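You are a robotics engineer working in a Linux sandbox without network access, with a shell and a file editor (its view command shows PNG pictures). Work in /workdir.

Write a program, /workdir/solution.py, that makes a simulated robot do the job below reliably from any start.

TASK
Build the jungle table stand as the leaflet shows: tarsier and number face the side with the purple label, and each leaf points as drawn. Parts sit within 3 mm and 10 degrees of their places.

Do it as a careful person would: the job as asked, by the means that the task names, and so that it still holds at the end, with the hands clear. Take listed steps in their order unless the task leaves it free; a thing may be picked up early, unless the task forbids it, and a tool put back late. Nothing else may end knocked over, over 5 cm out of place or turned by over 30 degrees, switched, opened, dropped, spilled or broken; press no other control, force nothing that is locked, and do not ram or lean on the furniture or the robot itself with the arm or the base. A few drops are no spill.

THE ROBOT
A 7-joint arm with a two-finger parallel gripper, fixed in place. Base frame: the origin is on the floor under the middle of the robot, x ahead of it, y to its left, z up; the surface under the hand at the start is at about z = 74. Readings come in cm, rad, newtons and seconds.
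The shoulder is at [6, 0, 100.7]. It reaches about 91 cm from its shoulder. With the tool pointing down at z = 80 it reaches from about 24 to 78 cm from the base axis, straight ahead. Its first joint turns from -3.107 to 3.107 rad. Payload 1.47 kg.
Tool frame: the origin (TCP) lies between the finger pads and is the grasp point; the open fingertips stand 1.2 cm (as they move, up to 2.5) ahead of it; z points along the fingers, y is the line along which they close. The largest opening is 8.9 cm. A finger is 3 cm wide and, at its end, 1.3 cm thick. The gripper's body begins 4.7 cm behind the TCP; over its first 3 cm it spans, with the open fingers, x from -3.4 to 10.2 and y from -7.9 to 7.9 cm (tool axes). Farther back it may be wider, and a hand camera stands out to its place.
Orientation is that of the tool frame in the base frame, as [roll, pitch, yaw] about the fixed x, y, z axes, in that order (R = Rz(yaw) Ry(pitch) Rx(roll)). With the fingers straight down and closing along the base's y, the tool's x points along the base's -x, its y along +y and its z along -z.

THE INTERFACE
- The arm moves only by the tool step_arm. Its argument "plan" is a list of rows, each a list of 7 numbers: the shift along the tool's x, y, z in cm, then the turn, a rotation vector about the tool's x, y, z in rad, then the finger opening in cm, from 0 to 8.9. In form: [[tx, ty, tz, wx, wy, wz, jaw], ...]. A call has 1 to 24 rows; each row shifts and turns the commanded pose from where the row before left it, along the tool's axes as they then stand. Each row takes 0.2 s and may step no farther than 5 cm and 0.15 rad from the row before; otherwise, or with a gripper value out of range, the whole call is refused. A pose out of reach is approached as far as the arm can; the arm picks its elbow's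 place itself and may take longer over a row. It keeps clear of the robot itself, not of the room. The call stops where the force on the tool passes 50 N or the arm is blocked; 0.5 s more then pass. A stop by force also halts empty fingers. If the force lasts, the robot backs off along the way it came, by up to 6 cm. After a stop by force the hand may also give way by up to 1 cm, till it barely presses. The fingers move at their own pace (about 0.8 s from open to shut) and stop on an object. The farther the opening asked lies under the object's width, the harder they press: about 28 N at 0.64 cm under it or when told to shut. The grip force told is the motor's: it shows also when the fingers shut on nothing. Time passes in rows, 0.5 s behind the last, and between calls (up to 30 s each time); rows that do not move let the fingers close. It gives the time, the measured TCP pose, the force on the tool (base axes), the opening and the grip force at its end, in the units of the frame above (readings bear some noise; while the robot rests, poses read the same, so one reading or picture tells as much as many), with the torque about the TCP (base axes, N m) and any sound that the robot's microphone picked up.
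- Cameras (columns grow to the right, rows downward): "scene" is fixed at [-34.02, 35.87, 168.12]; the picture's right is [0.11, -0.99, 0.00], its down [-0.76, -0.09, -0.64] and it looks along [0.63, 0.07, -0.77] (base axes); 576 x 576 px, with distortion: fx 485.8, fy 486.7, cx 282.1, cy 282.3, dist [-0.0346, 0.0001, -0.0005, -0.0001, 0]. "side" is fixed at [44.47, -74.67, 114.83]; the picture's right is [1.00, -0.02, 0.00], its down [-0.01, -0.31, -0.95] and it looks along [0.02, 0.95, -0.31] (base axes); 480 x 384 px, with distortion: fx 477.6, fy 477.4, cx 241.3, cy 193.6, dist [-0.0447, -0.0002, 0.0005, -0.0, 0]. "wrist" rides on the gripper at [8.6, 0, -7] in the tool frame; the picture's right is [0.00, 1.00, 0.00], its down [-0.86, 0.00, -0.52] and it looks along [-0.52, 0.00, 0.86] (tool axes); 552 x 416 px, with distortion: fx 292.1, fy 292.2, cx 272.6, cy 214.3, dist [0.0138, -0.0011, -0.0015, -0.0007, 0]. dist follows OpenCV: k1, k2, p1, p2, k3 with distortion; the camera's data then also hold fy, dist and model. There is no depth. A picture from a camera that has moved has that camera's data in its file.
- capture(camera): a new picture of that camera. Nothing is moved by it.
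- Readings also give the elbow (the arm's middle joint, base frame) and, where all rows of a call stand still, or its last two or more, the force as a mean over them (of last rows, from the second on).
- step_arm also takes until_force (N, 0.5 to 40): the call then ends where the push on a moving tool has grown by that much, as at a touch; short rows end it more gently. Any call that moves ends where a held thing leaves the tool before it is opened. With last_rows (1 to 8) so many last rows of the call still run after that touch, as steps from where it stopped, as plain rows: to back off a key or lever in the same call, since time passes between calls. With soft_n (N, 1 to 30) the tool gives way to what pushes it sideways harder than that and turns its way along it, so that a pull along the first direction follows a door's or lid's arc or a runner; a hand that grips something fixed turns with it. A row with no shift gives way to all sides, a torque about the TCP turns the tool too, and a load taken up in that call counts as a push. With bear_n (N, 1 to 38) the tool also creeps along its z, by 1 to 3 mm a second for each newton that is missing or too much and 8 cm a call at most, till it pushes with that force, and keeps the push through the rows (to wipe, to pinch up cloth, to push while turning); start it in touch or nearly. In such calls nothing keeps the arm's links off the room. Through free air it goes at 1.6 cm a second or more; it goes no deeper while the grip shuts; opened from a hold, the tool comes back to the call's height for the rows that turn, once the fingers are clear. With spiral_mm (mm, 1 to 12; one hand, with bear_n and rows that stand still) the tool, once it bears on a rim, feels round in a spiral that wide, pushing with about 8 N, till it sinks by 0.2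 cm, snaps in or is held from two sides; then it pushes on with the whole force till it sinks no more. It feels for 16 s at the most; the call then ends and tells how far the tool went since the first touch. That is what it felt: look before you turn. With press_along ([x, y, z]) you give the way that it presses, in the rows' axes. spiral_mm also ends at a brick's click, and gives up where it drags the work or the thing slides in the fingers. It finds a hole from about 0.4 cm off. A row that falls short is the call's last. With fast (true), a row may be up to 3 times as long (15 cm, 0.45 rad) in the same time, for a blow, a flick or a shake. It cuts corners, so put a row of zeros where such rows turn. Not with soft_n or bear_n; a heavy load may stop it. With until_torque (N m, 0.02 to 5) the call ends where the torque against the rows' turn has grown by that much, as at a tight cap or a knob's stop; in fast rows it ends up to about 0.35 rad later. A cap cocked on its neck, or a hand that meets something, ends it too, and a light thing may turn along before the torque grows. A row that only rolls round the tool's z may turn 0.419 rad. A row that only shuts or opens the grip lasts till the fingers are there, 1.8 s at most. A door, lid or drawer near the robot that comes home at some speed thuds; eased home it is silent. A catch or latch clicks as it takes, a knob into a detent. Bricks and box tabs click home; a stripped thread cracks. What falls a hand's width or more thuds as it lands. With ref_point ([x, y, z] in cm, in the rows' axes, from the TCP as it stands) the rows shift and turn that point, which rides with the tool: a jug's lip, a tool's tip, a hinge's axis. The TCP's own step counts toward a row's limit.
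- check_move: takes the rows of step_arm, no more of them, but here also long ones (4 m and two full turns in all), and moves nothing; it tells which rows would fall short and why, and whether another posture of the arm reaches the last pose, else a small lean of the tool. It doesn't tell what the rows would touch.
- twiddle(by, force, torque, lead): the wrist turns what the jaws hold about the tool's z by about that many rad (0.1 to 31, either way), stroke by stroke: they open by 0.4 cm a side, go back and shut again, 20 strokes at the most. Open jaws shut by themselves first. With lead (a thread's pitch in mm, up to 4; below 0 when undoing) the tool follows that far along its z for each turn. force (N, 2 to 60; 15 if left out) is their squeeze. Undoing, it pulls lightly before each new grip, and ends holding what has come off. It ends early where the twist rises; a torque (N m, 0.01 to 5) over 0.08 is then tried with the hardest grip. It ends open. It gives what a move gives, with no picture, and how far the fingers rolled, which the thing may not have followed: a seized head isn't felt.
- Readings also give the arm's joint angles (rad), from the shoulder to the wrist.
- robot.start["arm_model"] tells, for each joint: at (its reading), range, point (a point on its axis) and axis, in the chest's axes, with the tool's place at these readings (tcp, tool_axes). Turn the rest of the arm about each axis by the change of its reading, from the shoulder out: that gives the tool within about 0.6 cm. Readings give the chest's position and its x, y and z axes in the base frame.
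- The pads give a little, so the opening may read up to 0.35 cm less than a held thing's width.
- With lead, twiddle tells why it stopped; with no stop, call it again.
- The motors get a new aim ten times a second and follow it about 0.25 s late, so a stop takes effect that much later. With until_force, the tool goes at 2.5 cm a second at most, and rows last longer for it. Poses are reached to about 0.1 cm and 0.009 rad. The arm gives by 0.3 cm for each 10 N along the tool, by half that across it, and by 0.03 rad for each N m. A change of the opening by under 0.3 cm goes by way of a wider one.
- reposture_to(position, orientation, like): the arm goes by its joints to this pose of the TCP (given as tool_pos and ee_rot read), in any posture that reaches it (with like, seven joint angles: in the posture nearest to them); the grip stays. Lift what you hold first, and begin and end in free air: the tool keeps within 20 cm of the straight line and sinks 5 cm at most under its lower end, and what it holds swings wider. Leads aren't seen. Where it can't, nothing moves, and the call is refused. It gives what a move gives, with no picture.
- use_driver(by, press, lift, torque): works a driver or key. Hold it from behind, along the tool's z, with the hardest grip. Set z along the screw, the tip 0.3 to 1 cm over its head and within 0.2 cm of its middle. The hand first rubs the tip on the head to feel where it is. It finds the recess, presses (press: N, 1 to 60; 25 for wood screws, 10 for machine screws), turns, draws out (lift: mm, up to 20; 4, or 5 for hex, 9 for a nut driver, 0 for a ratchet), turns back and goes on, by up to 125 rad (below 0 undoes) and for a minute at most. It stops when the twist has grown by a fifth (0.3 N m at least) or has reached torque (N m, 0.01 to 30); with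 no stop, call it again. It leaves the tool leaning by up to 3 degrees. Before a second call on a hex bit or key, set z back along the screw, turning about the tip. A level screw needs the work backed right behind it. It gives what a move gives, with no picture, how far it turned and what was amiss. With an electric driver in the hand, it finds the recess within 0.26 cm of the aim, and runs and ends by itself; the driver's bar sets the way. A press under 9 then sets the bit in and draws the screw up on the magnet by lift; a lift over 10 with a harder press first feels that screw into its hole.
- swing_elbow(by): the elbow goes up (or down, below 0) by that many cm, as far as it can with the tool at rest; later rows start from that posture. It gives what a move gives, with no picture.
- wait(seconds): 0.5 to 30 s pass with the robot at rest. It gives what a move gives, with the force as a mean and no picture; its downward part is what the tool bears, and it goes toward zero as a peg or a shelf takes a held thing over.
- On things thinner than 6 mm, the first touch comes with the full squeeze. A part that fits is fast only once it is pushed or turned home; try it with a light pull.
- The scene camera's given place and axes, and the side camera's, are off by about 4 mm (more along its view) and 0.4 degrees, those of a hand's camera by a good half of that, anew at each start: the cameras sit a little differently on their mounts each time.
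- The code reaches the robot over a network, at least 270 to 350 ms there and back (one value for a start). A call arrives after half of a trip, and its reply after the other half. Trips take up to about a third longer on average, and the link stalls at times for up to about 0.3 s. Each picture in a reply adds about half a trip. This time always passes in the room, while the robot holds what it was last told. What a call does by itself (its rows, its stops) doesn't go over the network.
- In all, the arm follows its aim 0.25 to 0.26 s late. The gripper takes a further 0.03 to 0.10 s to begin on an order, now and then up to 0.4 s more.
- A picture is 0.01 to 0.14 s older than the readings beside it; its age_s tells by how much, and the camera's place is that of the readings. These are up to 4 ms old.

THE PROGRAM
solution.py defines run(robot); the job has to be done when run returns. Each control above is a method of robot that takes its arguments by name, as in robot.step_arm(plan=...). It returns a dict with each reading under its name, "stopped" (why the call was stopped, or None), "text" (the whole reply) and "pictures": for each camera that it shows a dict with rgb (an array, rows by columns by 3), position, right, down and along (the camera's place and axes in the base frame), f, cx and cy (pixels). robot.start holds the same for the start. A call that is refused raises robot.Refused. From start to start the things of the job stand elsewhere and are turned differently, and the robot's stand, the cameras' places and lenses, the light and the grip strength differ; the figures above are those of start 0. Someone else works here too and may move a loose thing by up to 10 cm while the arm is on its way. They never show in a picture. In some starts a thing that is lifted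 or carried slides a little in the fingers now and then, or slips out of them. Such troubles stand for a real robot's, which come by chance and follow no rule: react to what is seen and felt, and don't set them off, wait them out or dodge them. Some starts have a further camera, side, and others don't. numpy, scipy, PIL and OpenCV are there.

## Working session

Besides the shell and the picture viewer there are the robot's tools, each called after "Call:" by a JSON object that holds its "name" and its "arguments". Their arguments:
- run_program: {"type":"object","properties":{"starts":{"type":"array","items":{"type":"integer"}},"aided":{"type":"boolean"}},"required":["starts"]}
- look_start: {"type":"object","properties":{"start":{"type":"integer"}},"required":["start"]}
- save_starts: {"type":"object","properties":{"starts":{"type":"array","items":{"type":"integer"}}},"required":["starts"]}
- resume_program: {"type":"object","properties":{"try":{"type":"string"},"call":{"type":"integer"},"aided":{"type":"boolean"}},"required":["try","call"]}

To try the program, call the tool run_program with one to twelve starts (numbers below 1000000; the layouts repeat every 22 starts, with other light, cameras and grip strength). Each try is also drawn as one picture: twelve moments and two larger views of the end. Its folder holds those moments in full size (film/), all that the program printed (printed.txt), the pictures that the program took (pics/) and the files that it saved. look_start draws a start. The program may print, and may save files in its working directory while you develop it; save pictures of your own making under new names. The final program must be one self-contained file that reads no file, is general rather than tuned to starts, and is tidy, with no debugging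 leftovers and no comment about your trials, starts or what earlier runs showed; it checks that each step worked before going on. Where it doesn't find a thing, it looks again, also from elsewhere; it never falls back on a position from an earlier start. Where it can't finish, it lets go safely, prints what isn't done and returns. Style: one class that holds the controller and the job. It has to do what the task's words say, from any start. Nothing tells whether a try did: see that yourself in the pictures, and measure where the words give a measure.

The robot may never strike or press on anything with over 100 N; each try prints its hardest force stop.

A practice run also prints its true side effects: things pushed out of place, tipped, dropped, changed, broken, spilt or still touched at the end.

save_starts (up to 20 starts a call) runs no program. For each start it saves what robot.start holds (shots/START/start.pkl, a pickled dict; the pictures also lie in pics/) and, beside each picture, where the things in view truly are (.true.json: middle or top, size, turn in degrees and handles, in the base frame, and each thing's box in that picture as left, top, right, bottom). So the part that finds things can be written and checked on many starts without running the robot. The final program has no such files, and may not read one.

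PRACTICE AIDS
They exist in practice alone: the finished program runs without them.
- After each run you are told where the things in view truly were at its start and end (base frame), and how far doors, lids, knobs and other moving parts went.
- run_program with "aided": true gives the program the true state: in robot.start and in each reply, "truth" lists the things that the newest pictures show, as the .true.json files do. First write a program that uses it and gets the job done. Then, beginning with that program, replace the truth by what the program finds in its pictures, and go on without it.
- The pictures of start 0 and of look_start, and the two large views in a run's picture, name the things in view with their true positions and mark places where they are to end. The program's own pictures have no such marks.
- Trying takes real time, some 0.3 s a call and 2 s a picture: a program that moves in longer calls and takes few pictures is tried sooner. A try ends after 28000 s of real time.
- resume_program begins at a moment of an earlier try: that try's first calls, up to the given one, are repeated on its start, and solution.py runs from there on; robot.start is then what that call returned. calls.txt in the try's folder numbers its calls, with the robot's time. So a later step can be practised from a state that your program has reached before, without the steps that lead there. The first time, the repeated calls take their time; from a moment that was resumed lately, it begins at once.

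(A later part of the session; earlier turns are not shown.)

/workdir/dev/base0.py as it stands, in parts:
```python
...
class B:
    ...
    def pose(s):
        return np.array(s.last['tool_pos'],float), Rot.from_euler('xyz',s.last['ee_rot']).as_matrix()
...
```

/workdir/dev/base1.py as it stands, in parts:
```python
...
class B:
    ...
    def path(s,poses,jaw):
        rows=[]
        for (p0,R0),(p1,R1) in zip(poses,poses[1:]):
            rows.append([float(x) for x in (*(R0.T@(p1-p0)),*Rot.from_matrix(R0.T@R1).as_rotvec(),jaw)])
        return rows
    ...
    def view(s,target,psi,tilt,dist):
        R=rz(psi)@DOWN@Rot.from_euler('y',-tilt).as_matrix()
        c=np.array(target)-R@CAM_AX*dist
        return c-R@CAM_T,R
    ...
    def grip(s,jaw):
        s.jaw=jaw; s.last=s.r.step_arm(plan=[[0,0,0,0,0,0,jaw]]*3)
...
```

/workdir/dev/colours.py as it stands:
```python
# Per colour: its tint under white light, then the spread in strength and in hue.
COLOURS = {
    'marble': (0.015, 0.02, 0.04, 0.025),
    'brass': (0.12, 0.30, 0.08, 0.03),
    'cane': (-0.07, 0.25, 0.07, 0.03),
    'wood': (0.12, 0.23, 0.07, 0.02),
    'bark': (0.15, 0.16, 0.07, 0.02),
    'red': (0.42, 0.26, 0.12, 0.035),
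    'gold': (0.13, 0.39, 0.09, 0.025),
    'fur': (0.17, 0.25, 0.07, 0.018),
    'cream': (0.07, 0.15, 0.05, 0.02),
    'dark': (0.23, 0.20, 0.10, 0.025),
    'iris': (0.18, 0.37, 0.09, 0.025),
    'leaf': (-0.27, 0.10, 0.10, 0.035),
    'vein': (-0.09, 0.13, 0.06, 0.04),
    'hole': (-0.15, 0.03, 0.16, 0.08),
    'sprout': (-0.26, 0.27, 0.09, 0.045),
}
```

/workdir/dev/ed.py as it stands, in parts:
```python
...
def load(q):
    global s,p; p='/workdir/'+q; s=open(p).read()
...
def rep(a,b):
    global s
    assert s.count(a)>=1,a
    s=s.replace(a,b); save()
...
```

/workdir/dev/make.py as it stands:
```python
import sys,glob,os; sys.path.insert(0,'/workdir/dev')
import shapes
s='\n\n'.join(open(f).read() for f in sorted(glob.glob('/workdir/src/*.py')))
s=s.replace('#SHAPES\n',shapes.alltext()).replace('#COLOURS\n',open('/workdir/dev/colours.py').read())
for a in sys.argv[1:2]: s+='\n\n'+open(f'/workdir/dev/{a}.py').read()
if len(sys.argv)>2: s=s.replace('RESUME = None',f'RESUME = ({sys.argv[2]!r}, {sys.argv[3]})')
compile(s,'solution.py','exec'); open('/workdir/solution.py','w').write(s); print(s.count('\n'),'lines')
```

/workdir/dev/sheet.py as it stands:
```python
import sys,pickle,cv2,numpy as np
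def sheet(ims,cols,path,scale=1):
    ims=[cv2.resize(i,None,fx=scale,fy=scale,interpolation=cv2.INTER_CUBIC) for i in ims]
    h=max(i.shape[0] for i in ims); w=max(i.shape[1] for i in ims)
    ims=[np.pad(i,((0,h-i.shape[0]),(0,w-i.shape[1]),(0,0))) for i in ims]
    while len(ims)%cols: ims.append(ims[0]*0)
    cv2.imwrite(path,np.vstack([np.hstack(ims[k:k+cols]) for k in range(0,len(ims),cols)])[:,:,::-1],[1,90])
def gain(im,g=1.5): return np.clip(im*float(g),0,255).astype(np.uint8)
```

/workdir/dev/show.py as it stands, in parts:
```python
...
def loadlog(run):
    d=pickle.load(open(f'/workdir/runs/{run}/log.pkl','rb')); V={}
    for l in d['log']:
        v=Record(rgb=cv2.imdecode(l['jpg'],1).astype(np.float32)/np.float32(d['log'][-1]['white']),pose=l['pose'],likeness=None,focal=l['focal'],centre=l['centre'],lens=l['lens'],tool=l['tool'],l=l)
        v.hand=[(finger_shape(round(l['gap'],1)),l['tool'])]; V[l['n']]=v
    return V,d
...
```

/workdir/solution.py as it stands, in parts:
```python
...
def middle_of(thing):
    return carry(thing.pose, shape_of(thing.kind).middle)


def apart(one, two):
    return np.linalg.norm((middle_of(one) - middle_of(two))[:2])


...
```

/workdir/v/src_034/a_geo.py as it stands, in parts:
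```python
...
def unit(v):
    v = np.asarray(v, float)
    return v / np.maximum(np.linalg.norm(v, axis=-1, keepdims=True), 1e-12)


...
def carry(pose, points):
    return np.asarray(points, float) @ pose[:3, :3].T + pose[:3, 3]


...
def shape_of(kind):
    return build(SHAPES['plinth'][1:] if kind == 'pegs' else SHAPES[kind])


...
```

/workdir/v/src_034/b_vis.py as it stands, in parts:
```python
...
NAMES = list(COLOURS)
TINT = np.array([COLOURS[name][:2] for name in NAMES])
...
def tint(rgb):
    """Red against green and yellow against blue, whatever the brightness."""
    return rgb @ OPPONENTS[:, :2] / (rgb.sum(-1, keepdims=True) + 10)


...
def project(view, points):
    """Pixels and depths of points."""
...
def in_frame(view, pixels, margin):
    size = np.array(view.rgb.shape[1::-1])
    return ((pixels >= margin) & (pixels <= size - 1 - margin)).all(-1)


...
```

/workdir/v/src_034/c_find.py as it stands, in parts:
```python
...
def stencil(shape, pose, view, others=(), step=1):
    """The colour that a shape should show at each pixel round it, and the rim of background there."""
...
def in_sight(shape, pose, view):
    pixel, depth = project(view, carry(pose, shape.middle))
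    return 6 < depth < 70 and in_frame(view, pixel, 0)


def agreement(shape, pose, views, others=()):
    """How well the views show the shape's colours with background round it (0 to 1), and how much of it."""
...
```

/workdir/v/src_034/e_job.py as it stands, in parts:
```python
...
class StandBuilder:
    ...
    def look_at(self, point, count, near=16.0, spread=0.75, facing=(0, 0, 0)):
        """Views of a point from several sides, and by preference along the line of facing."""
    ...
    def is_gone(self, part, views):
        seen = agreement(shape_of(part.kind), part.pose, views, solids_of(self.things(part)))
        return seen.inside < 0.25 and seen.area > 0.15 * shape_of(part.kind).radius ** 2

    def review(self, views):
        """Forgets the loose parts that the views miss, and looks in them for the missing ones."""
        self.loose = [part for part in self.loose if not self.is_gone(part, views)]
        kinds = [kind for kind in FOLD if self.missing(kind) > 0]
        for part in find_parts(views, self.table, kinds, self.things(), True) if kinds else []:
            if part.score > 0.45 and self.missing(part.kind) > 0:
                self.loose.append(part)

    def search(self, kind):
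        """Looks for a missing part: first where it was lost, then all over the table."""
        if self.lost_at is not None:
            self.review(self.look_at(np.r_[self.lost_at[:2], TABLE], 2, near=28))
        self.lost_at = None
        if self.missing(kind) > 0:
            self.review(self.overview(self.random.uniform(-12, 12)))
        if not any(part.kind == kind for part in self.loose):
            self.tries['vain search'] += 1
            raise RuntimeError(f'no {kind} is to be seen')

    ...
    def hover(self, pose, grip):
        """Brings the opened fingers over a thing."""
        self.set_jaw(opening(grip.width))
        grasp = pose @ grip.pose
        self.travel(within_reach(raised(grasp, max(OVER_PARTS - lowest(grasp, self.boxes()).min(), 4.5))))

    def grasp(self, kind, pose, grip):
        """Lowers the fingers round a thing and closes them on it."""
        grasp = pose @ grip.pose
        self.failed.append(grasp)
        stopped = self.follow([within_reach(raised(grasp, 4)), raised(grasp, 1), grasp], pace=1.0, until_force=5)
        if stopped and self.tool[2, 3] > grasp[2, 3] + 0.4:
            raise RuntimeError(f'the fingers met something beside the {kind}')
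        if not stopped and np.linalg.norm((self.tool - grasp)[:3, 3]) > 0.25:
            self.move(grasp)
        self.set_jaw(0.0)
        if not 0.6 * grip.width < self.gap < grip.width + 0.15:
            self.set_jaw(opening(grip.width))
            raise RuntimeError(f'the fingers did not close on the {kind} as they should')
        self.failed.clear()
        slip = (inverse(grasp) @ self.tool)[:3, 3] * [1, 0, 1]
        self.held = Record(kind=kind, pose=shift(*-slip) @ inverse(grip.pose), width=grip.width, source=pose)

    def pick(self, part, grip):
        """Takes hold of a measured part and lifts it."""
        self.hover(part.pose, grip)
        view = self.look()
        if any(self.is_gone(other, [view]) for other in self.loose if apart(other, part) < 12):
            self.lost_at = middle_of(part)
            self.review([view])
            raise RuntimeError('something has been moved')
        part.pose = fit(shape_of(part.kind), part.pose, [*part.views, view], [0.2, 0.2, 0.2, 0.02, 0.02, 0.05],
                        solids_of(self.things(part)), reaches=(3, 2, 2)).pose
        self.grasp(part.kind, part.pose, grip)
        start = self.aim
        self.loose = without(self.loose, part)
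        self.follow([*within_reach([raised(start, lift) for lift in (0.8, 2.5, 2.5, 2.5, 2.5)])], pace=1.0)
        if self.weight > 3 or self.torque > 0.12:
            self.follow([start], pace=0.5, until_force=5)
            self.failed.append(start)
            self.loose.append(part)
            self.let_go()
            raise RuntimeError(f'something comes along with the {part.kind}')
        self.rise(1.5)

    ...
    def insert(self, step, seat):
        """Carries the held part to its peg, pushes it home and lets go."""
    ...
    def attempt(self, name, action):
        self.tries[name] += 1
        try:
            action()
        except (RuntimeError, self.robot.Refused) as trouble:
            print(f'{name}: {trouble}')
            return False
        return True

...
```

```bash
cd /workdir; grep -v "route\|\] gap\|  seat\|mount" runs/035_start235/trace.txt | awk '/===== right leaf/{f=1} f' | cut -c1-160 | head -70; echo; grep -v "route\|\] gap\|  seat\|mount" runs/035_start238/trace.txt | awk '/===== left leaf/{f=1} f' | cut -c1-160 | head -30
```

```text
[656s p81] ===== right leaf call 306
[671s p83] measured leaf 0.53 [23.21 58.1  74.97] yaw -9 tilt 21 loose 7 clutter 605
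[671s p83] grip w2.70 cost 2.15 [-0.74  0.    2.79] pitch 10 q [ 1.33  0.66 -0.14  1.4   0.09  1.09 -0.05]
[680s p84] gone leaf 0.53 [23.21 58.1  74.97] tilt 21
[680s p84] !! right leaf something has been moved
[682s p84] ===== right leaf call 316
[691s p86] new leaf 0.54 [23.21 58.1  74.96] tilt 21
[704s p88] measured leaf 0.54 [23.21 58.09 74.96] yaw -9 tilt 21 loose 7 clutter 537
[704s p88] grip w2.70 cost 2.14 [-0.74  0.    2.79] pitch 10 q [ 1.26  0.67 -0.05  1.38  0.03  1.09 -0.02]
[712s p89] gone leaf 0.54 [23.21 58.09 74.96] tilt 21
[712s p89] !! right leaf something has been moved
[714s p89] ===== right leaf call 329
[725s p91] new leaf 0.93 [23.21 58.06 74.92] tilt 21
[737s p93] measured leaf 0.92 [23.22 58.09 74.99] yaw -9 tilt 21 loose 7 clutter 471
[737s p93] grip w2.70 cost 2.14 [-0.74  0.    2.79] pitch 10 q [ 1.08  0.57  0.23  1.55 -0.15  1.02 -1.44]
[748s p94] gone leaf 0.92 [23.22 58.09 74.99] tilt 21
[748s p94] !! right leaf something has been moved
[750s p94] ===== right leaf call 343
[760s p96] new leaf 0.93 [23.2  58.06 74.93] tilt 21
[776s p98] measured leaf 0.53 [23.18 58.1  74.97] yaw -9 tilt 21 loose 7 clutter 568
[776s p98] grip w2.70 cost 2.15 [-0.74  0.    2.79] pitch 10 q [ 1.21  0.67  0.03  1.38 -0.02  1.09  0.01]
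[785s p99] gone leaf 0.53 [23.18 58.1  74.97] tilt 21
[785s p99] !! right leaf something has been moved
[787s p99] ===== right leaf call 357
[798s p101] new leaf 0.92 [23.2  58.07 74.99] tilt 22
[813s p103] measured leaf 0.53 [23.2  58.1  74.99] yaw -9 tilt 21 loose 7 clutter 541
[813s p103] grip w2.70 cost 2.15 [-0.74  0.    2.79] pitch 10 q [ 1.17  0.67  0.08  1.39 -0.06  1.09  0.04]
[822s p104] gone leaf 0.53 [23.2  58.1  74.99] tilt 21
[822s p104] !! right leaf something has been moved
[825s p104] ===== right leaf call 371
[836s p106] new leaf 0.92 [23.2  58.05 74.93] tilt 21
[848s p108] measured leaf 0.92 [23.22 58.08 75.  ] yaw -10 tilt 22 loose 7 clutter 458
[848s p108] grip w2.70 cost 2.13 [-0.74  0.    2.79] pitch 10 q [ 0.99  0.59  0.36  1.55 -0.23  1.03 -1.38]
[859s p109] gone leaf 0.92 [23.22 58.08 75.  ] tilt 22
[859s p109] !! right leaf something has been moved
[861s p109] ===== right leaf call 385
[872s p111] new leaf 0.92 [23.2  58.08 74.99] tilt 21
[884s p113] measured leaf 0.80 [23.2  58.07 74.98] yaw -9 tilt 21 loose 7 clutter 575
[884s p113] grip w2.70 cost 2.14 [-0.74  0.    2.79] pitch 10 q [ 1.03  0.64  0.31  1.46 -0.21  1.08 -0.88]
[894s p114] gone leaf 0.80 [23.2  58.07 74.98] tilt 21
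[894s p114] !! right leaf something has been moved
[896s p114] ===== right leaf call 399
[907s p116] new leaf 0.92 [23.21 58.09 74.95] tilt 21
[918s p118] measured leaf 0.92 [23.21 58.08 75.01] yaw -9 tilt 22 loose 7 clutter 417
[918s p118] grip w2.70 cost 2.12 [-0.74  0.    2.79] pitch 10 q [ 0.94  0.61  0.43  1.55 -0.28  1.04 -1.35]
[928s p119] gone leaf 0.92 [23.21 58.08 75.01] tilt 22
[928s p119] !! right leaf something has been moved
[931s p119] ===== right leaf call 413
[942s p121] new leaf 0.92 [23.2  58.04 74.9 ] tilt 21
[954s p123] measured leaf 0.92 [23.2  58.09 74.99] yaw -10 tilt 22 loose 7 clutter 437
[954s p123] grip w2.70 cost 2.13 [-0.74  0.    2.79] pitch 10 q [ 0.92  0.6   0.44  1.56 -0.28  1.04 -1.35]
[964s p124] gone leaf 0.92 [23.2  58.09 74.99] tilt 22
[964s p124] !! right leaf something has been moved
[967s p124] ===== right leaf call 427
[978s p126] new leaf 0.92 [23.22 58.05 74.91] tilt 22
[991s p128] measured leaf 0.92 [23.21 58.07 75.  ] yaw -9 tilt 22 loose 7 clutter 466
[991s p128] grip w2.70 cost 2.14 [-0.74  0.    2.79] pitch 10 q [ 1.12  0.57  0.18  1.55 -0.12  1.03 -1.45]
[1001s p129] gone leaf 0.92 [23.21 58.07 75.  ] tilt 22
[1001s p129] !! right leaf something has been moved
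[1004s p129] ===== right leaf call 442
[1013s p131] new leaf 0.54 [23.21 58.1  74.99] tilt 21
[1023s p133] measured leaf 0.91 [23.2  58.09 75.  ] yaw -9 tilt 21 loose 7 clutter 487
[1023s p133] grip w2.70 cost 2.14 [-0.74  0.    2.79] pitch 10 q [ 1.08  0.58  0.24  1.54 -0.15  1.03 -1.43]
[1034s p134] gone leaf 0.91 [23.2  58.09 75.  ] tilt 21
[1034s p134] !! right leaf something has been moved
[1036s p134] ===== right leaf call 456
[1047s p136] new leaf 0.92 [23.19 58.08 74.95] tilt 21
[1058s p138] measured leaf 0.92 [23.22 58.08 74.98] yaw -10 tilt 22 loose 7 clutter 437
[1058s p138] grip w2.70 cost 2.13 [-0.74  0.    2.79] pitch 10 q [ 1.06  0.58  0.26  1.55 -0.17  1.03 -1.43]
[1069s p139] gone leaf 0.92 [23.22 58.08 74.98] tilt 22

[785s p86] ===== left leaf call 331
[797s p88] measured leaf 0.88 [27.63 32.41 74.52] yaw 33 tilt 22 loose 8 clutter 68
[797s p88] aside leaf 5.6 0
[797s p88] grip w2.70 cost 4.60 [-0.55  0.    2.63] pitch 0 q [ 0.51 -0.05  0.5   2.42  0.04  0.76 -2.06]
[832s p89] load -0.3 0.049
[833s p89] set down [64.22 -7.25 74.  ] tilt 0
[845s p90] held [-0.01 -0.01 -0.03] [ 0.5 -0.3  0. ] m0.49 | [ 63.43   7.17 -75.56] [-158.3  -85.4    0.8] m0.49 gap 2.68
[850s p90] STOP stopped in row 8: the force on the tool changed by as much as was aske [-0.3  0.8  0.2] [63.89, -6.76, 76.78]
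[853s p90] ===== left leaf call 353
[869s p92] measured leaf 0.86 [14.27 57.02 74.92] yaw 150 tilt 17 loose 8 clutter 861
[869s p92] grip w2.70 cost 2.80 [-0.2  -0.    2.69] pitch 10 q [ 0.95  0.61  0.72  1.65 -0.45  1.06 -1.24]
[882s p93] gone cane 0.66 [18.21 51.98 74.62] tilt 0
[882s p93] !! left leaf something has been moved
[885s p93] ===== left leaf call 366
[898s p95] new cane 0.80 [18.27 51.88 74.48] tilt 0
[898s p95] measured leaf 0.89 [14.3  57.03 74.91] yaw 150 tilt 17 loose 8 clutter 879
[898s p95] grip w2.70 cost 2.94 [-0.74 -0.    2.79] pitch 10 q [ 1.35  0.5   0.22  1.66 -0.13  0.99 -1.44]
[911s p96] gone cane 0.80 [18.27 51.88 74.48] tilt 0
[911s p96] !! left leaf something has been moved
[913s p96] ===== left leaf call 377
[926s p98] new cane 0.78 [18.23 51.89 74.51] tilt 0
[926s p98] measured leaf 0.76 [14.28 57.   74.9 ] yaw 150 tilt 17 loose 8 clutter 675
[926s p98] grip w2.70 cost 2.92 [-0.74 -0.    2.79] pitch 10 q [ 1.41  0.59  0.1   1.5  -0.07  1.05  0.04]
[945s p99] load -0.2 0.044
[955s p100] held [-0.09 -0.03  0.07] [ 0.3  0.8 -0.1] m0.55 | [-0.23  0.02  0.21] [2.9 2.8 0.2] m0.62 gap 2.67
[955s p100] stand [0.06 0.   0.06] [-0.2 -0.3 -0.2] m0.54 m0.64
[961s p100] press left 0.12 [0.03 0.12] [ 0.4 -0.3  1.3]
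[964s p101] check [ 0.   -0.04  0.03] [-0.1  1.9 -0.1] m0.68 True True
[964s p101] ===== right leaf call 398
[980s p103] measured leaf 0.72 [64.24 -7.29 74.54] yaw -57 tilt 21 loose 7 clutter 135
```

```bash
cd /workdir; cat dev/shows.py; cat dev/lib.py
```

```text
from show import *
ims=[]
for spec in sys.argv[2:]:
    run,ns=spec.split(':'); V,d=loadlog(run)
    for n in ns.split(','):
        v=V[int(n)]; m=sys.argv[1]
        ims.append(overlay(v,[] if 'n' in m else items_of(v),**(dict(scale=1.8,crop=(156,80,396,320)) if 'c' in m else {})))
sheet(ims,min(len(ims),3),'/workdir/v/a.jpg')
import sys,os,pickle,json,glob,time; sys.path.insert(0,'/workdir/dev')
import shapes
def source(parts=('a_geo','b_vis')):
    s='\n\n'.join(open(f'/workdir/src/{p}.py').read() for p in parts)
    return s.replace('#SHAPES\n',shapes.alltext()).replace('#COLOURS\n',open('/workdir/dev/colours.py').read())
_parts=[os.path.basename(f)[:-3] for f in sorted(glob.glob('/workdir/src/*.py'))]
_src=source(_parts); open('/tmp/whole.py','w').write(_src)
exec(compile(_src,'/tmp/whole.py','exec'))
from sheet import sheet,gain
KIND={'marble plinth':'plinth','bamboo cane':'cane','bamboo leaf':'leaf','leaf crown':'crown','number sign':'sign','tree stump':'stump','tarsier body':'body','tarsier head':'head','tarsier ear':'ear','flower':'flower'}
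OFF={'leaf':(3.3,0),'body':(0,0.55),'head':(0,-0.2)}
def truth_pose(t):
    k=KIND[t['name']]; o=OFF.get(k,(0,0))
    return k,shift(*t['centre'])@turn(z=np.radians(t['yaw']))@turn(y=np.radians(t['tilt']) if k=='leaf' else 0)@shift(-o[0],-o[1],-t['size'][2]/2)
def draw(view,items,half=None,scale=3,centre=None):
    im=gain(view.rgb,min(3,200/np.percentile(view.rgb.max(2),95)))
    if centre is None: centre=project(view,carry(items[0][1],items[0][0].middle))[0]
    if half is None: half=int(items[0][0].radius*300/project(view,items[0][1][:3,3])[1])+8; scale=150/half
    M=np.array([[-scale,0,(centre[0]+half)*scale],[0,-scale,(centre[1]+half)*scale]])
    n=int(round(2*half*scale)); im=cv2.warpAffine(im,M,(n,n),flags=cv2.INTER_CUBIC)
    im=gain(im,min(3,220/max(1,np.percentile(im.max(2),92))))
    for i,(sh,pose) in enumerate(items):
        l=outline(sh,pose,view,items[:i]+items[i+1:])
        for u in project(view,carry(pose,l.local))[0]@M[:,:2].T+M[:,2]: cv2.circle(im,(int(round(u[0]*8)),int(round(u[1]*8))),7,(0,255,255),-1,cv2.LINE_AA,3)
    return im
def grey_white(rgb):
    p=rgb.reshape(-1,3).astype(np.float32); t=tint(p)
    m=(p.sum(1)>200)&(p.max(1)<245)&(abs(t[:,0]-0.02)<0.05)&(t[:,1]>0)&(t[:,1]<0.14)
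    w=np.median(p[m]/p[m].mean(1,keepdims=True),0) if m.sum()>500 else np.array([1.08,1,0.88])
    return w
```

```bash
cd /workdir/dev; cat show.py; OMP_NUM_THREADS=1 python3 shows.py n 035_start235:83,84,93,94 035_start238:93,96
```

```text
from lib import *
def loadlog(run):
    d=pickle.load(open(f'/workdir/runs/{run}/log.pkl','rb')); V={}
    for l in d['log']:
        v=Record(rgb=cv2.imdecode(l['jpg'],1).astype(np.float32)/np.float32(d['log'][-1]['white']),pose=l['pose'],likeness=None,focal=l['focal'],centre=l['centre'],lens=l['lens'],tool=l['tool'],l=l)
        v.hand=[(finger_shape(round(l['gap'],1)),l['tool'])]; V[l['n']]=v
    return V,d
def overlay(v,items,scale=1.0,crop=None):
    im=gain(v.rgb,min(3,215/np.percentile(v.rgb.max(2),90)))
    x0,y0,x1,y1=crop or (0,0,552,416)
    im=cv2.resize(im[y0:y1,x0:x1],None,fx=scale,fy=scale,interpolation=cv2.INTER_CUBIC)
    for i,(sh,pose) in enumerate(items):
        if not in_sight(sh,pose,v): continue
        l=outline(sh,pose,v,items[:i]+items[i+1:])
        for u in (project(v,carry(pose,l.local))[0]-[x0,y0]+.5)*scale-.5: cv2.circle(im,(int(round(u[0]*8)),int(round(u[1]*8))),5,(0,255,255),-1,cv2.LINE_AA,3)
    cv2.putText(im,str(v.l['n']),(4,18),0,.6,(255,255,0),2)
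    return im
def items_of(v):
    it=[(shape_of(k),p) for k,p in v.l['things']]
    if v.l['held']: it.append((shape_of(v.l['held'][0]),v.tool@v.l['held'][1]))
    return it
if __name__=='__main__':
    V,d=loadlog(sys.argv[1]); ns=eval(sys.argv[2]); mode=sys.argv[3] if len(sys.argv)>3 else 'c'
    kw=dict(scale=1.8,crop=(156,110,396,380)) if 'c' in mode else {}
    sheet([overlay(V[n],[] if 'n' in mode else items_of(V[n]),**kw) for n in ns],min(len(ns),3),'/workdir/v/a.jpg')
```

View /workdir/v/a.jpg

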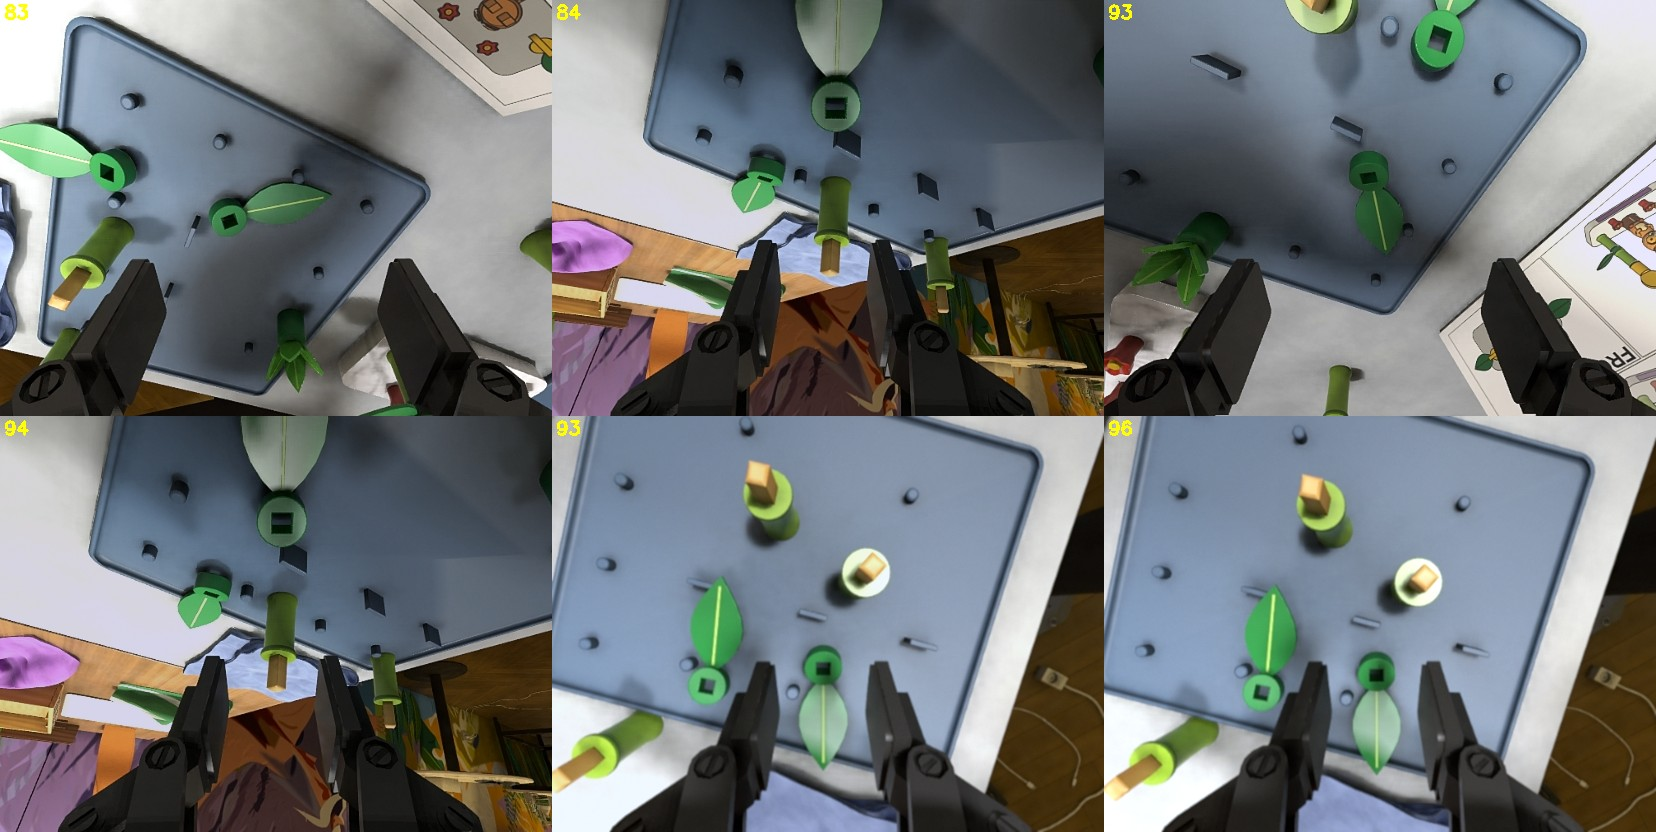

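```bash
cd /workdir; F='route\|  seat\|mount\|load'; grep -v "$F" runs/035_start239/trace.txt | awk '/===== left leaf/{f=1} /===== right leaf/{f=0} f' | cut -c1-170 | head -40; echo; grep -v "$F" runs/035_start235/trace.txt | awk '/===== back leaf/{f=1} /===== top left/{f=0} f' | cut -c1-170 | head -44; echo;  grep -v "$F" runs/035_start241/trace.txt | awk '/===== head/{f=1} /===== left ear/{f=0} f' | cut -c1-170 | head -40
```

```text
[626s p75] ===== left leaf call 274
[636s p77] measured leaf 0.59 [42.16 47.82 74.52] yaw 39 tilt 21 loose 8 clutter 317
[636s p77] aside leaf 12.4 0
[636s p77] grip w2.70 cost 9.97 [-0.55  0.    2.63] pitch 0 q [ 0.83  0.66  0.17  1.42 -0.12  1.07 -1.46]
[664s p78] STOP stopped in row 12: the force on the tool changed by as much as was ask [0.  0.5 0.7] [42.57, 48.05, 77.73]
[664s p78] !! left leaf the fingers met something beside the leaf
[666s p78] ===== left leaf call 284
[676s p80] measured leaf 0.57 [42.19 47.83 74.53] yaw 39 tilt 21 loose 8 clutter 382
[676s p80] aside leaf 14.6 0
[676s p80] grip w2.70 cost 12.16 [-0.52  0.19  2.88] pitch 0 q [ 0.98  0.77 -0.1   1.23  0.07  1.14 -0.03]
[706s p81] STOP stopped in row 12: the force on the tool changed by as much as was ask [-0.2 -0.6  0.8] [42.64, 48.37, 77.82]
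[706s p81] !! left leaf the fingers met something beside the leaf
[707s p81] ===== left leaf call 295
[720s p83] measured leaf 0.59 [42.16 47.85 74.54] yaw 39 tilt 21 loose 8 clutter 316
[720s p83] aside leaf 15.8 0
[720s p83] grip w2.70 cost 12.58 [-0.85  0.    2.52] pitch 40 q [ 0.79  0.66  0.22  1.42 -0.16  1.07 -1.44]
[749s p84] STOP stopped in row 12: the force on the tool changed by as much as was ask [-0.6 -1.2  1. ] [42.32, 47.84, 77.74]
[749s p84] !! left leaf the fingers met something beside the leaf
[750s p84] ===== left leaf call 306
[760s p86] measured leaf 0.57 [42.17 47.85 74.54] yaw 39 tilt 21 loose 8 clutter 317
[760s p86] drag leaf
[770s p86] gap 0.02 20.8
[775s p86] STOP stopped in row 19: the force on the tool changed by as much as was ask [-0.2 -1.6  1.6] [41.5, 47.6, 77.63]
[780s p86] dragged [-1.66 -3.64  0.  ] [39.7  43.93 84.04]
[780s p86] ===== left leaf call 317
[788s p88] measured leaf 0.67 [41.06 45.27 74.51] yaw 37 tilt 22 loose 8 clutter 257
[788s p88] aside leaf 5.0 0
[788s p88] grip w2.70 cost 4.05 [-0.7  -0.25  2.79] pitch 10 q [ 0.71  0.54  0.28  1.63 -0.17  1.   -1.42]
[818s p89] gap 2.69 27.7
[834s p90] held [0.05 0.01 0.03] [ 0.9  0.  -0. ] m0.62 | [ 33.1  -14.7  -90.44] [ -36.4 -167.1    9.2] m0.62 gap 2.69
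[834s p90] stand [ 0.04 -0.03  0.02] [-0.1 -0.1  0.1] m0.51 m0.70
[840s p90] press left -0.01 [ 0.02 -0.04] [-0.5 -0.3  0.7]
[843s p91] check [ 0.    0.04 -0.02] [-0.1  1.6 -0.2] m0.64 True True

[1285s p166] ===== back leaf call 565
[1297s p168] measured leaf 0.63 [17.71 64.1  74.88] yaw 143 tilt 16 loose 4 clutter 713
[1297s p168] aside leaf 7.0 0
[1297s p168] grip w2.70 cost 6.00 [-0.34  0.    2.6 ] pitch 10 q [ 1.34  0.95  0.2   0.89 -0.17  1.32  0.07]
[1310s p169] STOP stopped in row 11: the force on the tool changed by as much as was ask [ 0.1 -1.1  0.7] [17.38, 64.34, 78.02]
[1310s p169] !! back leaf the fingers met something beside the leaf
[1312s p169] ===== back leaf call 575
[1322s p171] measured leaf 0.91 [17.72 64.1  74.89] yaw 143 tilt 16 loose 4 clutter 846
[1322s p171] aside leaf 9.5 0
[1322s p171] grip w2.70 cost 8.11 [-0.55 -0.    2.63] pitch 0 q [ 1.2   0.85  0.47  1.14 -0.37  1.23 -1.36]
[1341s p172] STOP stopped in row 9: the force on the tool changed by as much as was aske [-0.2  0.4  0.4] [17.62, 64.06, 78.28]
[1341s p172] !! back leaf the fingers met something beside the leaf
[1342s p172] ===== back leaf call 587
[1354s p174] measured leaf 0.91 [17.72 64.09 74.89] yaw 143 tilt 16 loose 4 clutter 844
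[1354s p174] aside leaf 11.4 0
[1354s p174] grip w3.67 cost 10.15 [ 4.14 -0.03  3.49] pitch 16 q [ 1.3   0.82  0.29  1.15 -0.23  1.2  -1.42]
[1368s p175] gap 3.67 27.4
[1371s p175] set down [59.75 -6.61 74.  ] tilt 0
[1382s p175] STOP stopped in row 18: the held thing left the tool; the commanded pose is [-1.2  0.1 -0.8] [63.81, -7.18, 82.8]
[1382s p175] !! back leaf the leaf has left the fingers
[1384s p175] ===== back leaf call 602
[1395s p177] new leaf 0.89 [63.79  2.98 75.65] tilt 30
[1407s p179] measured leaf 0.83 [63.77  2.96 75.7 ] yaw -41 tilt 31 loose 4 clutter 442
[1407s p179] aside leaf 4.2 0
[1407s p179] grip w2.70 cost 4.11 [-1.61 -0.58  2.13] pitch 20 q [ 0.04  0.55  0.02  1.57 -0.02  1.02 -1.51]
[1424s p180] gap 2.71 28.2
[1427s p180] set down [61.52 -4.42 75.68] tilt 31
[1430s p181] held [-0.01 -0.01  0.05] [-0.7  0.1  0.2] m0.69 | [-0.01 -0.02  0.07] [-1.2  0.4  0.1] m0.70 gap 2.71
[1436s p181] STOP stopped in row 11: the force on the tool changed by as much as was ask [-0.5  0.4  0.4] [61.18, -4.57, 77.41]
[1438s p181] ===== back leaf call 626
[1447s p183] measured leaf 0.57 [61.59 -4.48 74.51] yaw -10 tilt 21 loose 4 clutter 182
[1447s p183] grip w2.70 cost 5.81 [0.36 0.   2.88] pitch 20 q [-0.07  0.51  0.03  1.66 -0.03  0.98 -1.5 ]
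[1462s p184] gap 2.7 28.1
[1477s p185] held [ 0.05 -0.01  0.09] [-0.4  1.2  0.3] m0.69 | [ 0.03 -0.02  0.14] [-1.2  2.9  0.2] m0.71 gap 2.7
[1477s p185] stand [ 0.04 -0.04  0.01] [ 0.1  0.3 -0.4] m0.61 m0.94
[1483s p185] press left 0.06 [0.12 0.17] [0.5 0.9 1.3]
[1486s p186] check [-0.1   0.02  0.  ] [ 0.3  0.5 -0.2] m0.70 True True

[484s p58] ===== head call 207
[497s p60] measured head 0.80 [ 68.54 -35.24  73.99] yaw 121 tilt 0 loose 14 clutter 349
[497s p60] aside head inf 0
[497s p60] grip w4.95 cost 2.58 [ 0.47 -0.31  3.63] pitch 10 q [-0.79  0.61  0.39  1.62 -0.39  0.62 -1.29]
[517s p61] gap 5.1 27.6
[518s p61] !! head the fingers did not close on the head as they should
[520s p61] ===== head call 219
[534s p63] measured head 0.78 [ 68.66 -35.28  74.04] yaw 121 tilt 0 loose 14 clutter 44
[534s p63] aside head inf 0
[534s p63] grip w4.75 cost 4.02 [ 0.72 -0.13  3.5 ] pitch 0 q [-0.6   0.67  0.11  1.54 -0.11  0.6   0.06]
[556s p64] gap 4.94 28.2
[557s p64] !! head the fingers did not close on the head as they should
[559s p64] ===== head call 233
[576s p66] measured head 0.71 [ 68.66 -35.26  74.03] yaw 121 tilt 0 loose 14 clutter 58
[576s p66] aside head inf 0
[576s p66] grip w4.75 cost 5.81 [ 0.74 -0.13  3.82] pitch 40 q [-0.64  0.67  0.15  1.55 -0.15  0.59  0.09]
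[594s p67] gap 4.93 26.8
[596s p67] !! head the fingers did not close on the head as they should
[597s p67] ===== head call 246
[607s p69] measured head 0.79 [ 68.79 -35.17  74.03] yaw 122 tilt 0 loose 14 clutter 112
[607s p69] aside head inf 0
[607s p69] grip w5.25 cost 4.17 [ 0.16 -0.36  3.75] pitch 20 q [-0.85  0.63  0.47  1.62 -0.46  0.64 -1.24]
[626s p70] gap 5.21 27.9
[630s p70] set down [ 42.88 -19.94  74.  ] tilt 0
[634s p71] held [ 0.   -0.02  0.01] [-0.3  0.2 -0.9] m0.47 | [ 21.6   10.82 -84.5 ] [ 120.8 -122.7  -29.4] m0.47 gap 5.21
[639s p71] STOP stopped in row 8: the force on the tool changed by as much as was aske [-0.2 -0.4  0.2] [43.23, -20.01, 77.88]
[642s p71] ===== head call 265
[655s p73] measured head 0.92 [ 42.88 -19.94  74.03] yaw 62 tilt 0 loose 14 clutter 1121
[655s p73] grip w0.60 cost 0.22 [-0.  -0.   6.6] pitch 0 q [-0.5   0.04  0.01  2.33 -0.01  0.76  0.  ]
[668s p74] gap 0.64 27.7
[677s p75] held [-0.07  0.02  0.04] [0.2 0.3 0.3] m0.66 | [-0.09  0.02  0.04] [0.2 0.5 0.3] m0.67 gap 0.64
[677s p75] stand [-0.01 -0.03 -0.  ] [-0.1  0.   0.1] m0.60 m0.63
[682s p75] press left 0.09 [0.   0.04] [ 0.2 -0.9  0.4]
[685s p76] check [ 0.01 -0.03  0.14] [-0.1  0.6 -0.3] m0.62 True True
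```

```bash
cd /workdir/dev; cat > t44.py <<'E'
from show import *
def stats(shape,pose,view,others):
    scale = project(view, carry(pose, shape.middle))[1] / view.focal[0]
    step = int(shape.radius / scale / 20) + 1
    pixels, labels = stencil(shape, pose, view, [*others, *view.hand], step)
    shown = (labels >= 0) & in_frame(view, pixels, 0)
    (x, y), labels = pixels[shown].T, labels[shown]
    ins, rim = labels < len(NAMES), labels == len(NAMES)
    if ins.sum()<5 or rim.sum()<5: return None
    rgb=view.rgb[y,x]
    a,b=np.median(rgb[ins],0),np.median(rgb[rim],0)
    t=tint(rgb); way=unit(TINT[labels[ins]])
    lean=np.median(((t[ins]-np.median(t[rim],0))*way).sum(1))
    return np.linalg.norm(tint(a)-tint(b)), np.log((a.sum()+10)/(b.sum()+10)), lean
rows=[]
for run in sorted(glob.glob('/workdir/runs/03[45]_*')):
    run=os.path.basename(run); V,d=loadlog(run)
    first=None
    for n,v in V.items():
        th=v.l['things']
        if len(th)<10: continue
        if first is None: first=th
        sol=[(shape_of(k),p) for k,p in th]
        nst=1+len(v.l['seated'])
        cases=[(1,k,p,sol[:i]+sol[i+1:]) for i,(k,p) in enumerate(th) if i>=nst]
        mids=np.array([carry(p,shape_of(k).middle) for k,p in th])
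        for k,p in first[1:]:
            if np.linalg.norm((mids-carry(p,shape_of(k).middle))[:,:2],axis=1).min()>3 and not (v.l['held']): cases.append((0,k,p,sol))
        for pres,k,p,o in cases:
            sh=shape_of(k)
            if not in_sight(sh,p,v) or np.linalg.norm(p[:3,3]-v.pose[:3,3])>40: continue
            s=agreement(sh,p,[v],o)
            if s.area>0.15*sh.radius**2 and s.inside<0.25:
                st=stats(sh,p,v,o)
                if st: rows.append((pres,run,n,k,s.inside,*st))
        v.likeness=None
    del V,d
pickle.dump(rows,open('/tmp/gone.pkl','wb'))
A=np.array([r[4:] for r in rows if not r[0]]); print('absent',len(A)); print(np.percentile(np.abs(A),[50,80,90,95,99],axis=0).round(3))
for r in rows:
    if r[0]: print(r[1],r[2],r[3],np.round(r[4:],3))
E
OMP_NUM_THREADS=1 timeout 570 python3 t44.py | head -90
```

```text
(no output)
```

```bash
cd /workdir/dev; sed -i 's#runs/03\[45\]_\*#runs/03[45]_*#; s#for run in sorted(glob.glob(\(.*\))):#for run in sorted(glob.glob(\1))[int(sys.argv[1])::2]:#; s#/tmp/gone.pkl'"'"'#/tmp/gone%s.pkl'"'"'%sys.argv[1]#' t44.py; (OMP_NUM_THREADS=1 python3 t44.py 0 > /tmp/g0.txt 2>&1 & OMP_NUM_THREADS=1 python3 t44.py 1 > /tmp/g1.txt 2>&1; wait); cat /tmp/g0.txt /tmp/g1.txt | head -120
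```

```text
absent 1483
[[0.    0.003 0.023 0.001]
 [0.031 0.008 0.103 0.003]
 [0.066 0.016 0.19  0.007]
 [0.085 0.032 0.288 0.015]
 [0.166 0.123 0.626 0.066]]
034_start220 95 leaf [ 0.106  0.104  0.048 -0.005]
034_start224 46 ear [ 0.244  0.009  0.001 -0.003]
034_start224 89 crown [ 0.02   0.066  0.182 -0.012]
034_start228 95 cane [ 0.09   0.012 -0.071  0.01 ]
034_start230 52 ear [ 0.213  0.02   0.049 -0.02 ]
034_start230 62 ear [ 0.     0.002  0.042 -0.   ]
034_start230 63 ear [0.    0.002 0.002 0.001]
035_start234 100 crown [0.04  0.022 0.062 0.003]
035_start238 61 leaf [ 0.006  0.003 -0.136 -0.001]
035_start238 93 cane [0.24  0.134 0.363 0.117]
035_start238 96 cane [0.237 0.135 0.378 0.119]
absent 1538
[[0.    0.003 0.019 0.001]
 [0.031 0.007 0.098 0.003]
 [0.066 0.013 0.178 0.006]
 [0.082 0.027 0.259 0.011]
 [0.148 0.115 0.539 0.063]]
034_start227 108 crown [0.027 0.028 0.088 0.007]
035_start235 82 leaf [0.187 0.1   0.641 0.028]
035_start235 84 leaf [0.239 0.108 0.32  0.035]
035_start235 87 leaf [0.19  0.095 0.674 0.025]
035_start235 89 leaf [0.249 0.106 0.293 0.035]
035_start235 94 leaf [0.218 0.108 0.296 0.035]
035_start235 97 leaf [0.194 0.101 0.69  0.026]
035_start235 99 leaf [0.234 0.103 0.327 0.034]
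035_start235 102 leaf [0.192 0.095 0.7   0.026]
035_start235 104 leaf [0.237 0.107 0.298 0.035]
035_start235 109 leaf [0.214 0.113 0.315 0.03 ]
035_start235 114 leaf [0.235 0.114 0.321 0.034]
035_start235 119 leaf [0.192 0.107 0.298 0.031]
035_start235 124 leaf [0.201 0.105 0.343 0.032]
035_start235 129 leaf [0.216 0.107 0.305 0.034]
035_start235 134 leaf [0.204 0.115 0.291 0.033]
035_start235 139 leaf [0.211 0.107 0.315 0.029]
035_start235 144 leaf [0.246 0.108 0.323 0.039]
035_start235 147 leaf [0.188 0.1   0.691 0.025]
035_start235 149 leaf [0.241 0.111 0.319 0.034]
035_start241 89 ear [ 0.     0.008  0.007 -0.   ]
035_start241 90 ear [ 0.     0.005 -0.055  0.007]
035_start241 120 cane [ 0.038  0.064 -0.172  0.011]
```

```bash
cd /workdir; cat dev/ed.py; cat > /tmp/e1.py <<'E'
import sys; sys.path.insert(0,'/workdir/dev')
from ed import *
load('src/e_job.py')
rep("return seen.inside < 0.25 and seen.area","return seen.inside < 0.16 and seen.area")
rep("""        if any(self.is_gone(other, [view]) for other in self.loose if apart(other, part) < 12):
            self.lost_at = middle_of(part)
            self.review([view])
            raise RuntimeError('something has been moved')
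""","""        for other in self.loose:
            if apart(other, part) < 12 and self.is_gone(other, [view]):
                self.confirm(other)
                self.hover(part.pose, grip)
""")
rep("""    def search(self, kind):""","""    def confirm(self, part):
        \"\"\"Takes a second look at a part that seems to be gone, since glare can hide its colour.\"\"\"
        views = self.look_at(middle_of(part), 2, near=22)
        if self.is_gone(part, views):
            self.lost_at = middle_of(part)
            self.review(views)
            raise RuntimeError(f'the {part.kind} has been moved')

    def search(self, kind):""")
rep("if not 0.6 * grip.width < self.gap < grip.width + 0.15:","if not 0.6 * grip.width < self.gap < grip.width + max(0.15, 0.08 * grip.width - 0.1):")
rep("except (RuntimeError, self.robot.Refused) as trouble:","except (RuntimeError, ValueError, IndexError, cv2.error, self.robot.Refused) as trouble:")
E
python3 /tmp/e1.py; python3 dev/make.py; python3 -m pyflakes solution.py 2>&1 | head; awk 'length>120{print FILENAME": "FNR": "length}' solution.py; sed -n '/^SHAPES/,/^def build/p' solution.py | cut -c1-170; cat dev/colours.py
```

```text
s=p=None
def load(q):
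    global s,p; p='/workdir/'+q; s=open(p).read()
def save(): open(p,'w').write(s)
def rep(a,b):
    global s
    assert s.count(a)>=1,a
    s=s.replace(a,b); save()
def between(a,b,new):
    global s
    i=s.index(a); j=s.index(b,i) if b else len(s); s=s[:i]+new+s[j:]; save()
2008 lines
python3.13: No module named pyflakes
solution.py: 130: 138
solution.py: 146: 151
solution.py: 605: 130
solution.py: 724: 122
solution.py: 933: 123
solution.py: 992: 121
solution.py: 1025: 126
solution.py: 1032: 121
solution.py: 1111: 123
solution.py: 1425: 123
solution.py: 1684: 125
solution.py: 1793: 124
SHAPES = {
    'plinth': [
        ('marble', np.vstack([lathe((2.04, 0), (2.04, 2.2)) + [x * (11 - 2.04), y * (5.5 - 2.04), 0] for x in (-1, 1) for y in (-1, 1)])),
        ('brass', peg(0.95, 2.2, 3.6, 0.14, 0, 1.2)),
        *mirrored(('brass', peg(0.95, 2.2, 3.6, 0.14, 8.01, 2.0)),
                  ('brass', lathe((0.37, 2.2), (0.37, 3.4 - 0.12), (0.37 - 0.12, 3.4), sides=16) + [4.31, -3.3, 0]))],
    'cane': [
        ('cane', lathe((1.34, 0), (1.34, 0.22), (1.17, 0.81))),
        ('cane', lathe((1.17, 0.81), (1.16, 4.71))),
        ('cane', lathe((1.16, 4.71), (1.36, 4.88), (1.36, 5.19), (1.29, 5.22))),
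        ('wood', peg(0.99, 5.22, 7.8, 0.14))],
    'stump': [
        ('bark', lathe((2.3, 0), (2.2, 0.58))),
        ('bark', lathe((2.2, 0.58), (2.06, 2.38))),
        ('wood', peg(0.98, 2.38, 3.8, 0.11))],
    'flower': [
        ('red', lathe((0.89, 0), (0.89, 1.04))),
        ('red', lathe((0.89, 1.04), (1.23, 2.49))),
        *around(6, ('red', np.vstack([lathe((0.3, 1.04), sides=10) + [0.89 - 0.3, 0, 0], lathe((0.44, 2.43), (0.44, 2.5), sides=10) + [1.08, 0, 0]]))),
        ('gold', lathe((0.52, 2.49), (0.52, 2.5), sides=16))],
    'body': [
        ('fur', lathe((1.65, 0), (2.03, 0.76), (2.03, 1.98), (1.71, 3.3), (1.46, 4.18), oval=1.01)),
        ('wood', peg(0.99, 4.18, 5.6, 0.16)),
        ('cream', rod((0, -1.5, 1.89), (0, -2.04, 1.89), 1.36, 0.99) * [0.87, 1, 1]),
        *mirrored(('fur', rod((1.58, -0.37, 3.31), (1.85, -1.43, 2.49), 0.3)),
                  ('fur', rod((1.85, -1.43, 2.49), (0.73, -2.24, 2.7), 0.3)),
                  ('red', lathe((0.52, 0), (0.52, 0.3), (0.3, 0.6), oval=1.28, sides=12) + [1.35, -1.47, 0])),
        ('fur', rod((0, 1.7, 0.69), (0, 2.99, 0.89), 0.25)),
        ('fur', rod((0, 2.99, 0.89), (0, 3.39, 2.15), 0.25)),
        ('fur', rod((0, 3.39, 2.15), (0, 2.91, 3.4), 0.25))],
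    'head': [
        ('fur', lathe((1.68, 0), (2.4, 0.61), (2.76, 1.4), (2.84, 2.12), (2.74, 3.05), (2.37, 4.0), oval=0.8)),
        *mirrored(('wood', peg(0.57, 4.0, 4.9, 0.08, 1.45, 0.0)),
                  ('dark', rod((1.15, -1.69, 2.38), (1.3, -2.16, 2.38), 1.13)),
                  ('iris', rod((1.3, -2.16, 2.38), (1.3 + 0.06, -2.16 - 0.2, 2.38), 1.05, 0.65)))],
    'ear': [
        ('fur', slab([(0.65, 0), (1.03, 1.0), (0.88, 1.9), (0, 2.95)], -0.62, 0.62)),
        ('red', slab([(0.4, 0.39), (0.7, 1.11), (0.55, 1.84), (0, 2.5)], -0.62 - 0.04, 0))],
    'leaf': [
        ('leaf', lathe((1.35, 0), (1.35, 1.18))),
        ('leaf', blade((1.0, 0.48), (7.86, 2.66), 3.69, 0.23, 0.9, 0.98)),
        ('vein', rod((1.56, 0, 0.84), (7.36, 0, 2.71), 0.07)),
        ('hole', box(-0.52, 0.52, -0.52, 0.52, 1.18 - 0.02, 1.18 + 0.005))],
    'crown': [
        ('leaf', lathe((1.33, 0), (1.33, 2.85))),
        *around(4, ('sprout', blade((0.47, 3.07), (2.35, 6.12), 1.9, 0.26, 0.81, 0.9)))],
    'sign': [
        ('gold', lathe((1.34, 0), (1.34, 3.06))),
        ('gold', carry(shift(z=5.29) @ turn(x=np.pi / 2), lathe((2.38, -0.4), (2.38, 0.4), sides=40)))],
}


def build(solids):
# Per colour: its tint under white light, then the spread in strength and in hue.
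COLOURS = {
    'marble': (0.015, 0.02, 0.04, 0.025),
    'brass': (0.12, 0.30, 0.08, 0.03),
    'cane': (-0.07, 0.25, 0.07, 0.03),
    'wood': (0.12, 0.23, 0.07, 0.02),
    'bark': (0.15, 0.16, 0.07, 0.02),
    'red': (0.42, 0.26, 0.12, 0.035),
    'gold': (0.13, 0.39, 0.09, 0.025),
    'fur': (0.17, 0.25, 0.07, 0.018),
    'cream': (0.07, 0.15, 0.05, 0.02),
    'dark': (0.23, 0.20, 0.10, 0.025),
    'iris': (0.18, 0.37, 0.09, 0.025),
    'leaf': (-0.27, 0.10, 0.10, 0.035),
    'vein': (-0.09, 0.13, 0.06, 0.04),
    'hole': (-0.15, 0.03, 0.16, 0.08),
    'sprout': (-0.26, 0.27, 0.09, 0.045),
}
```

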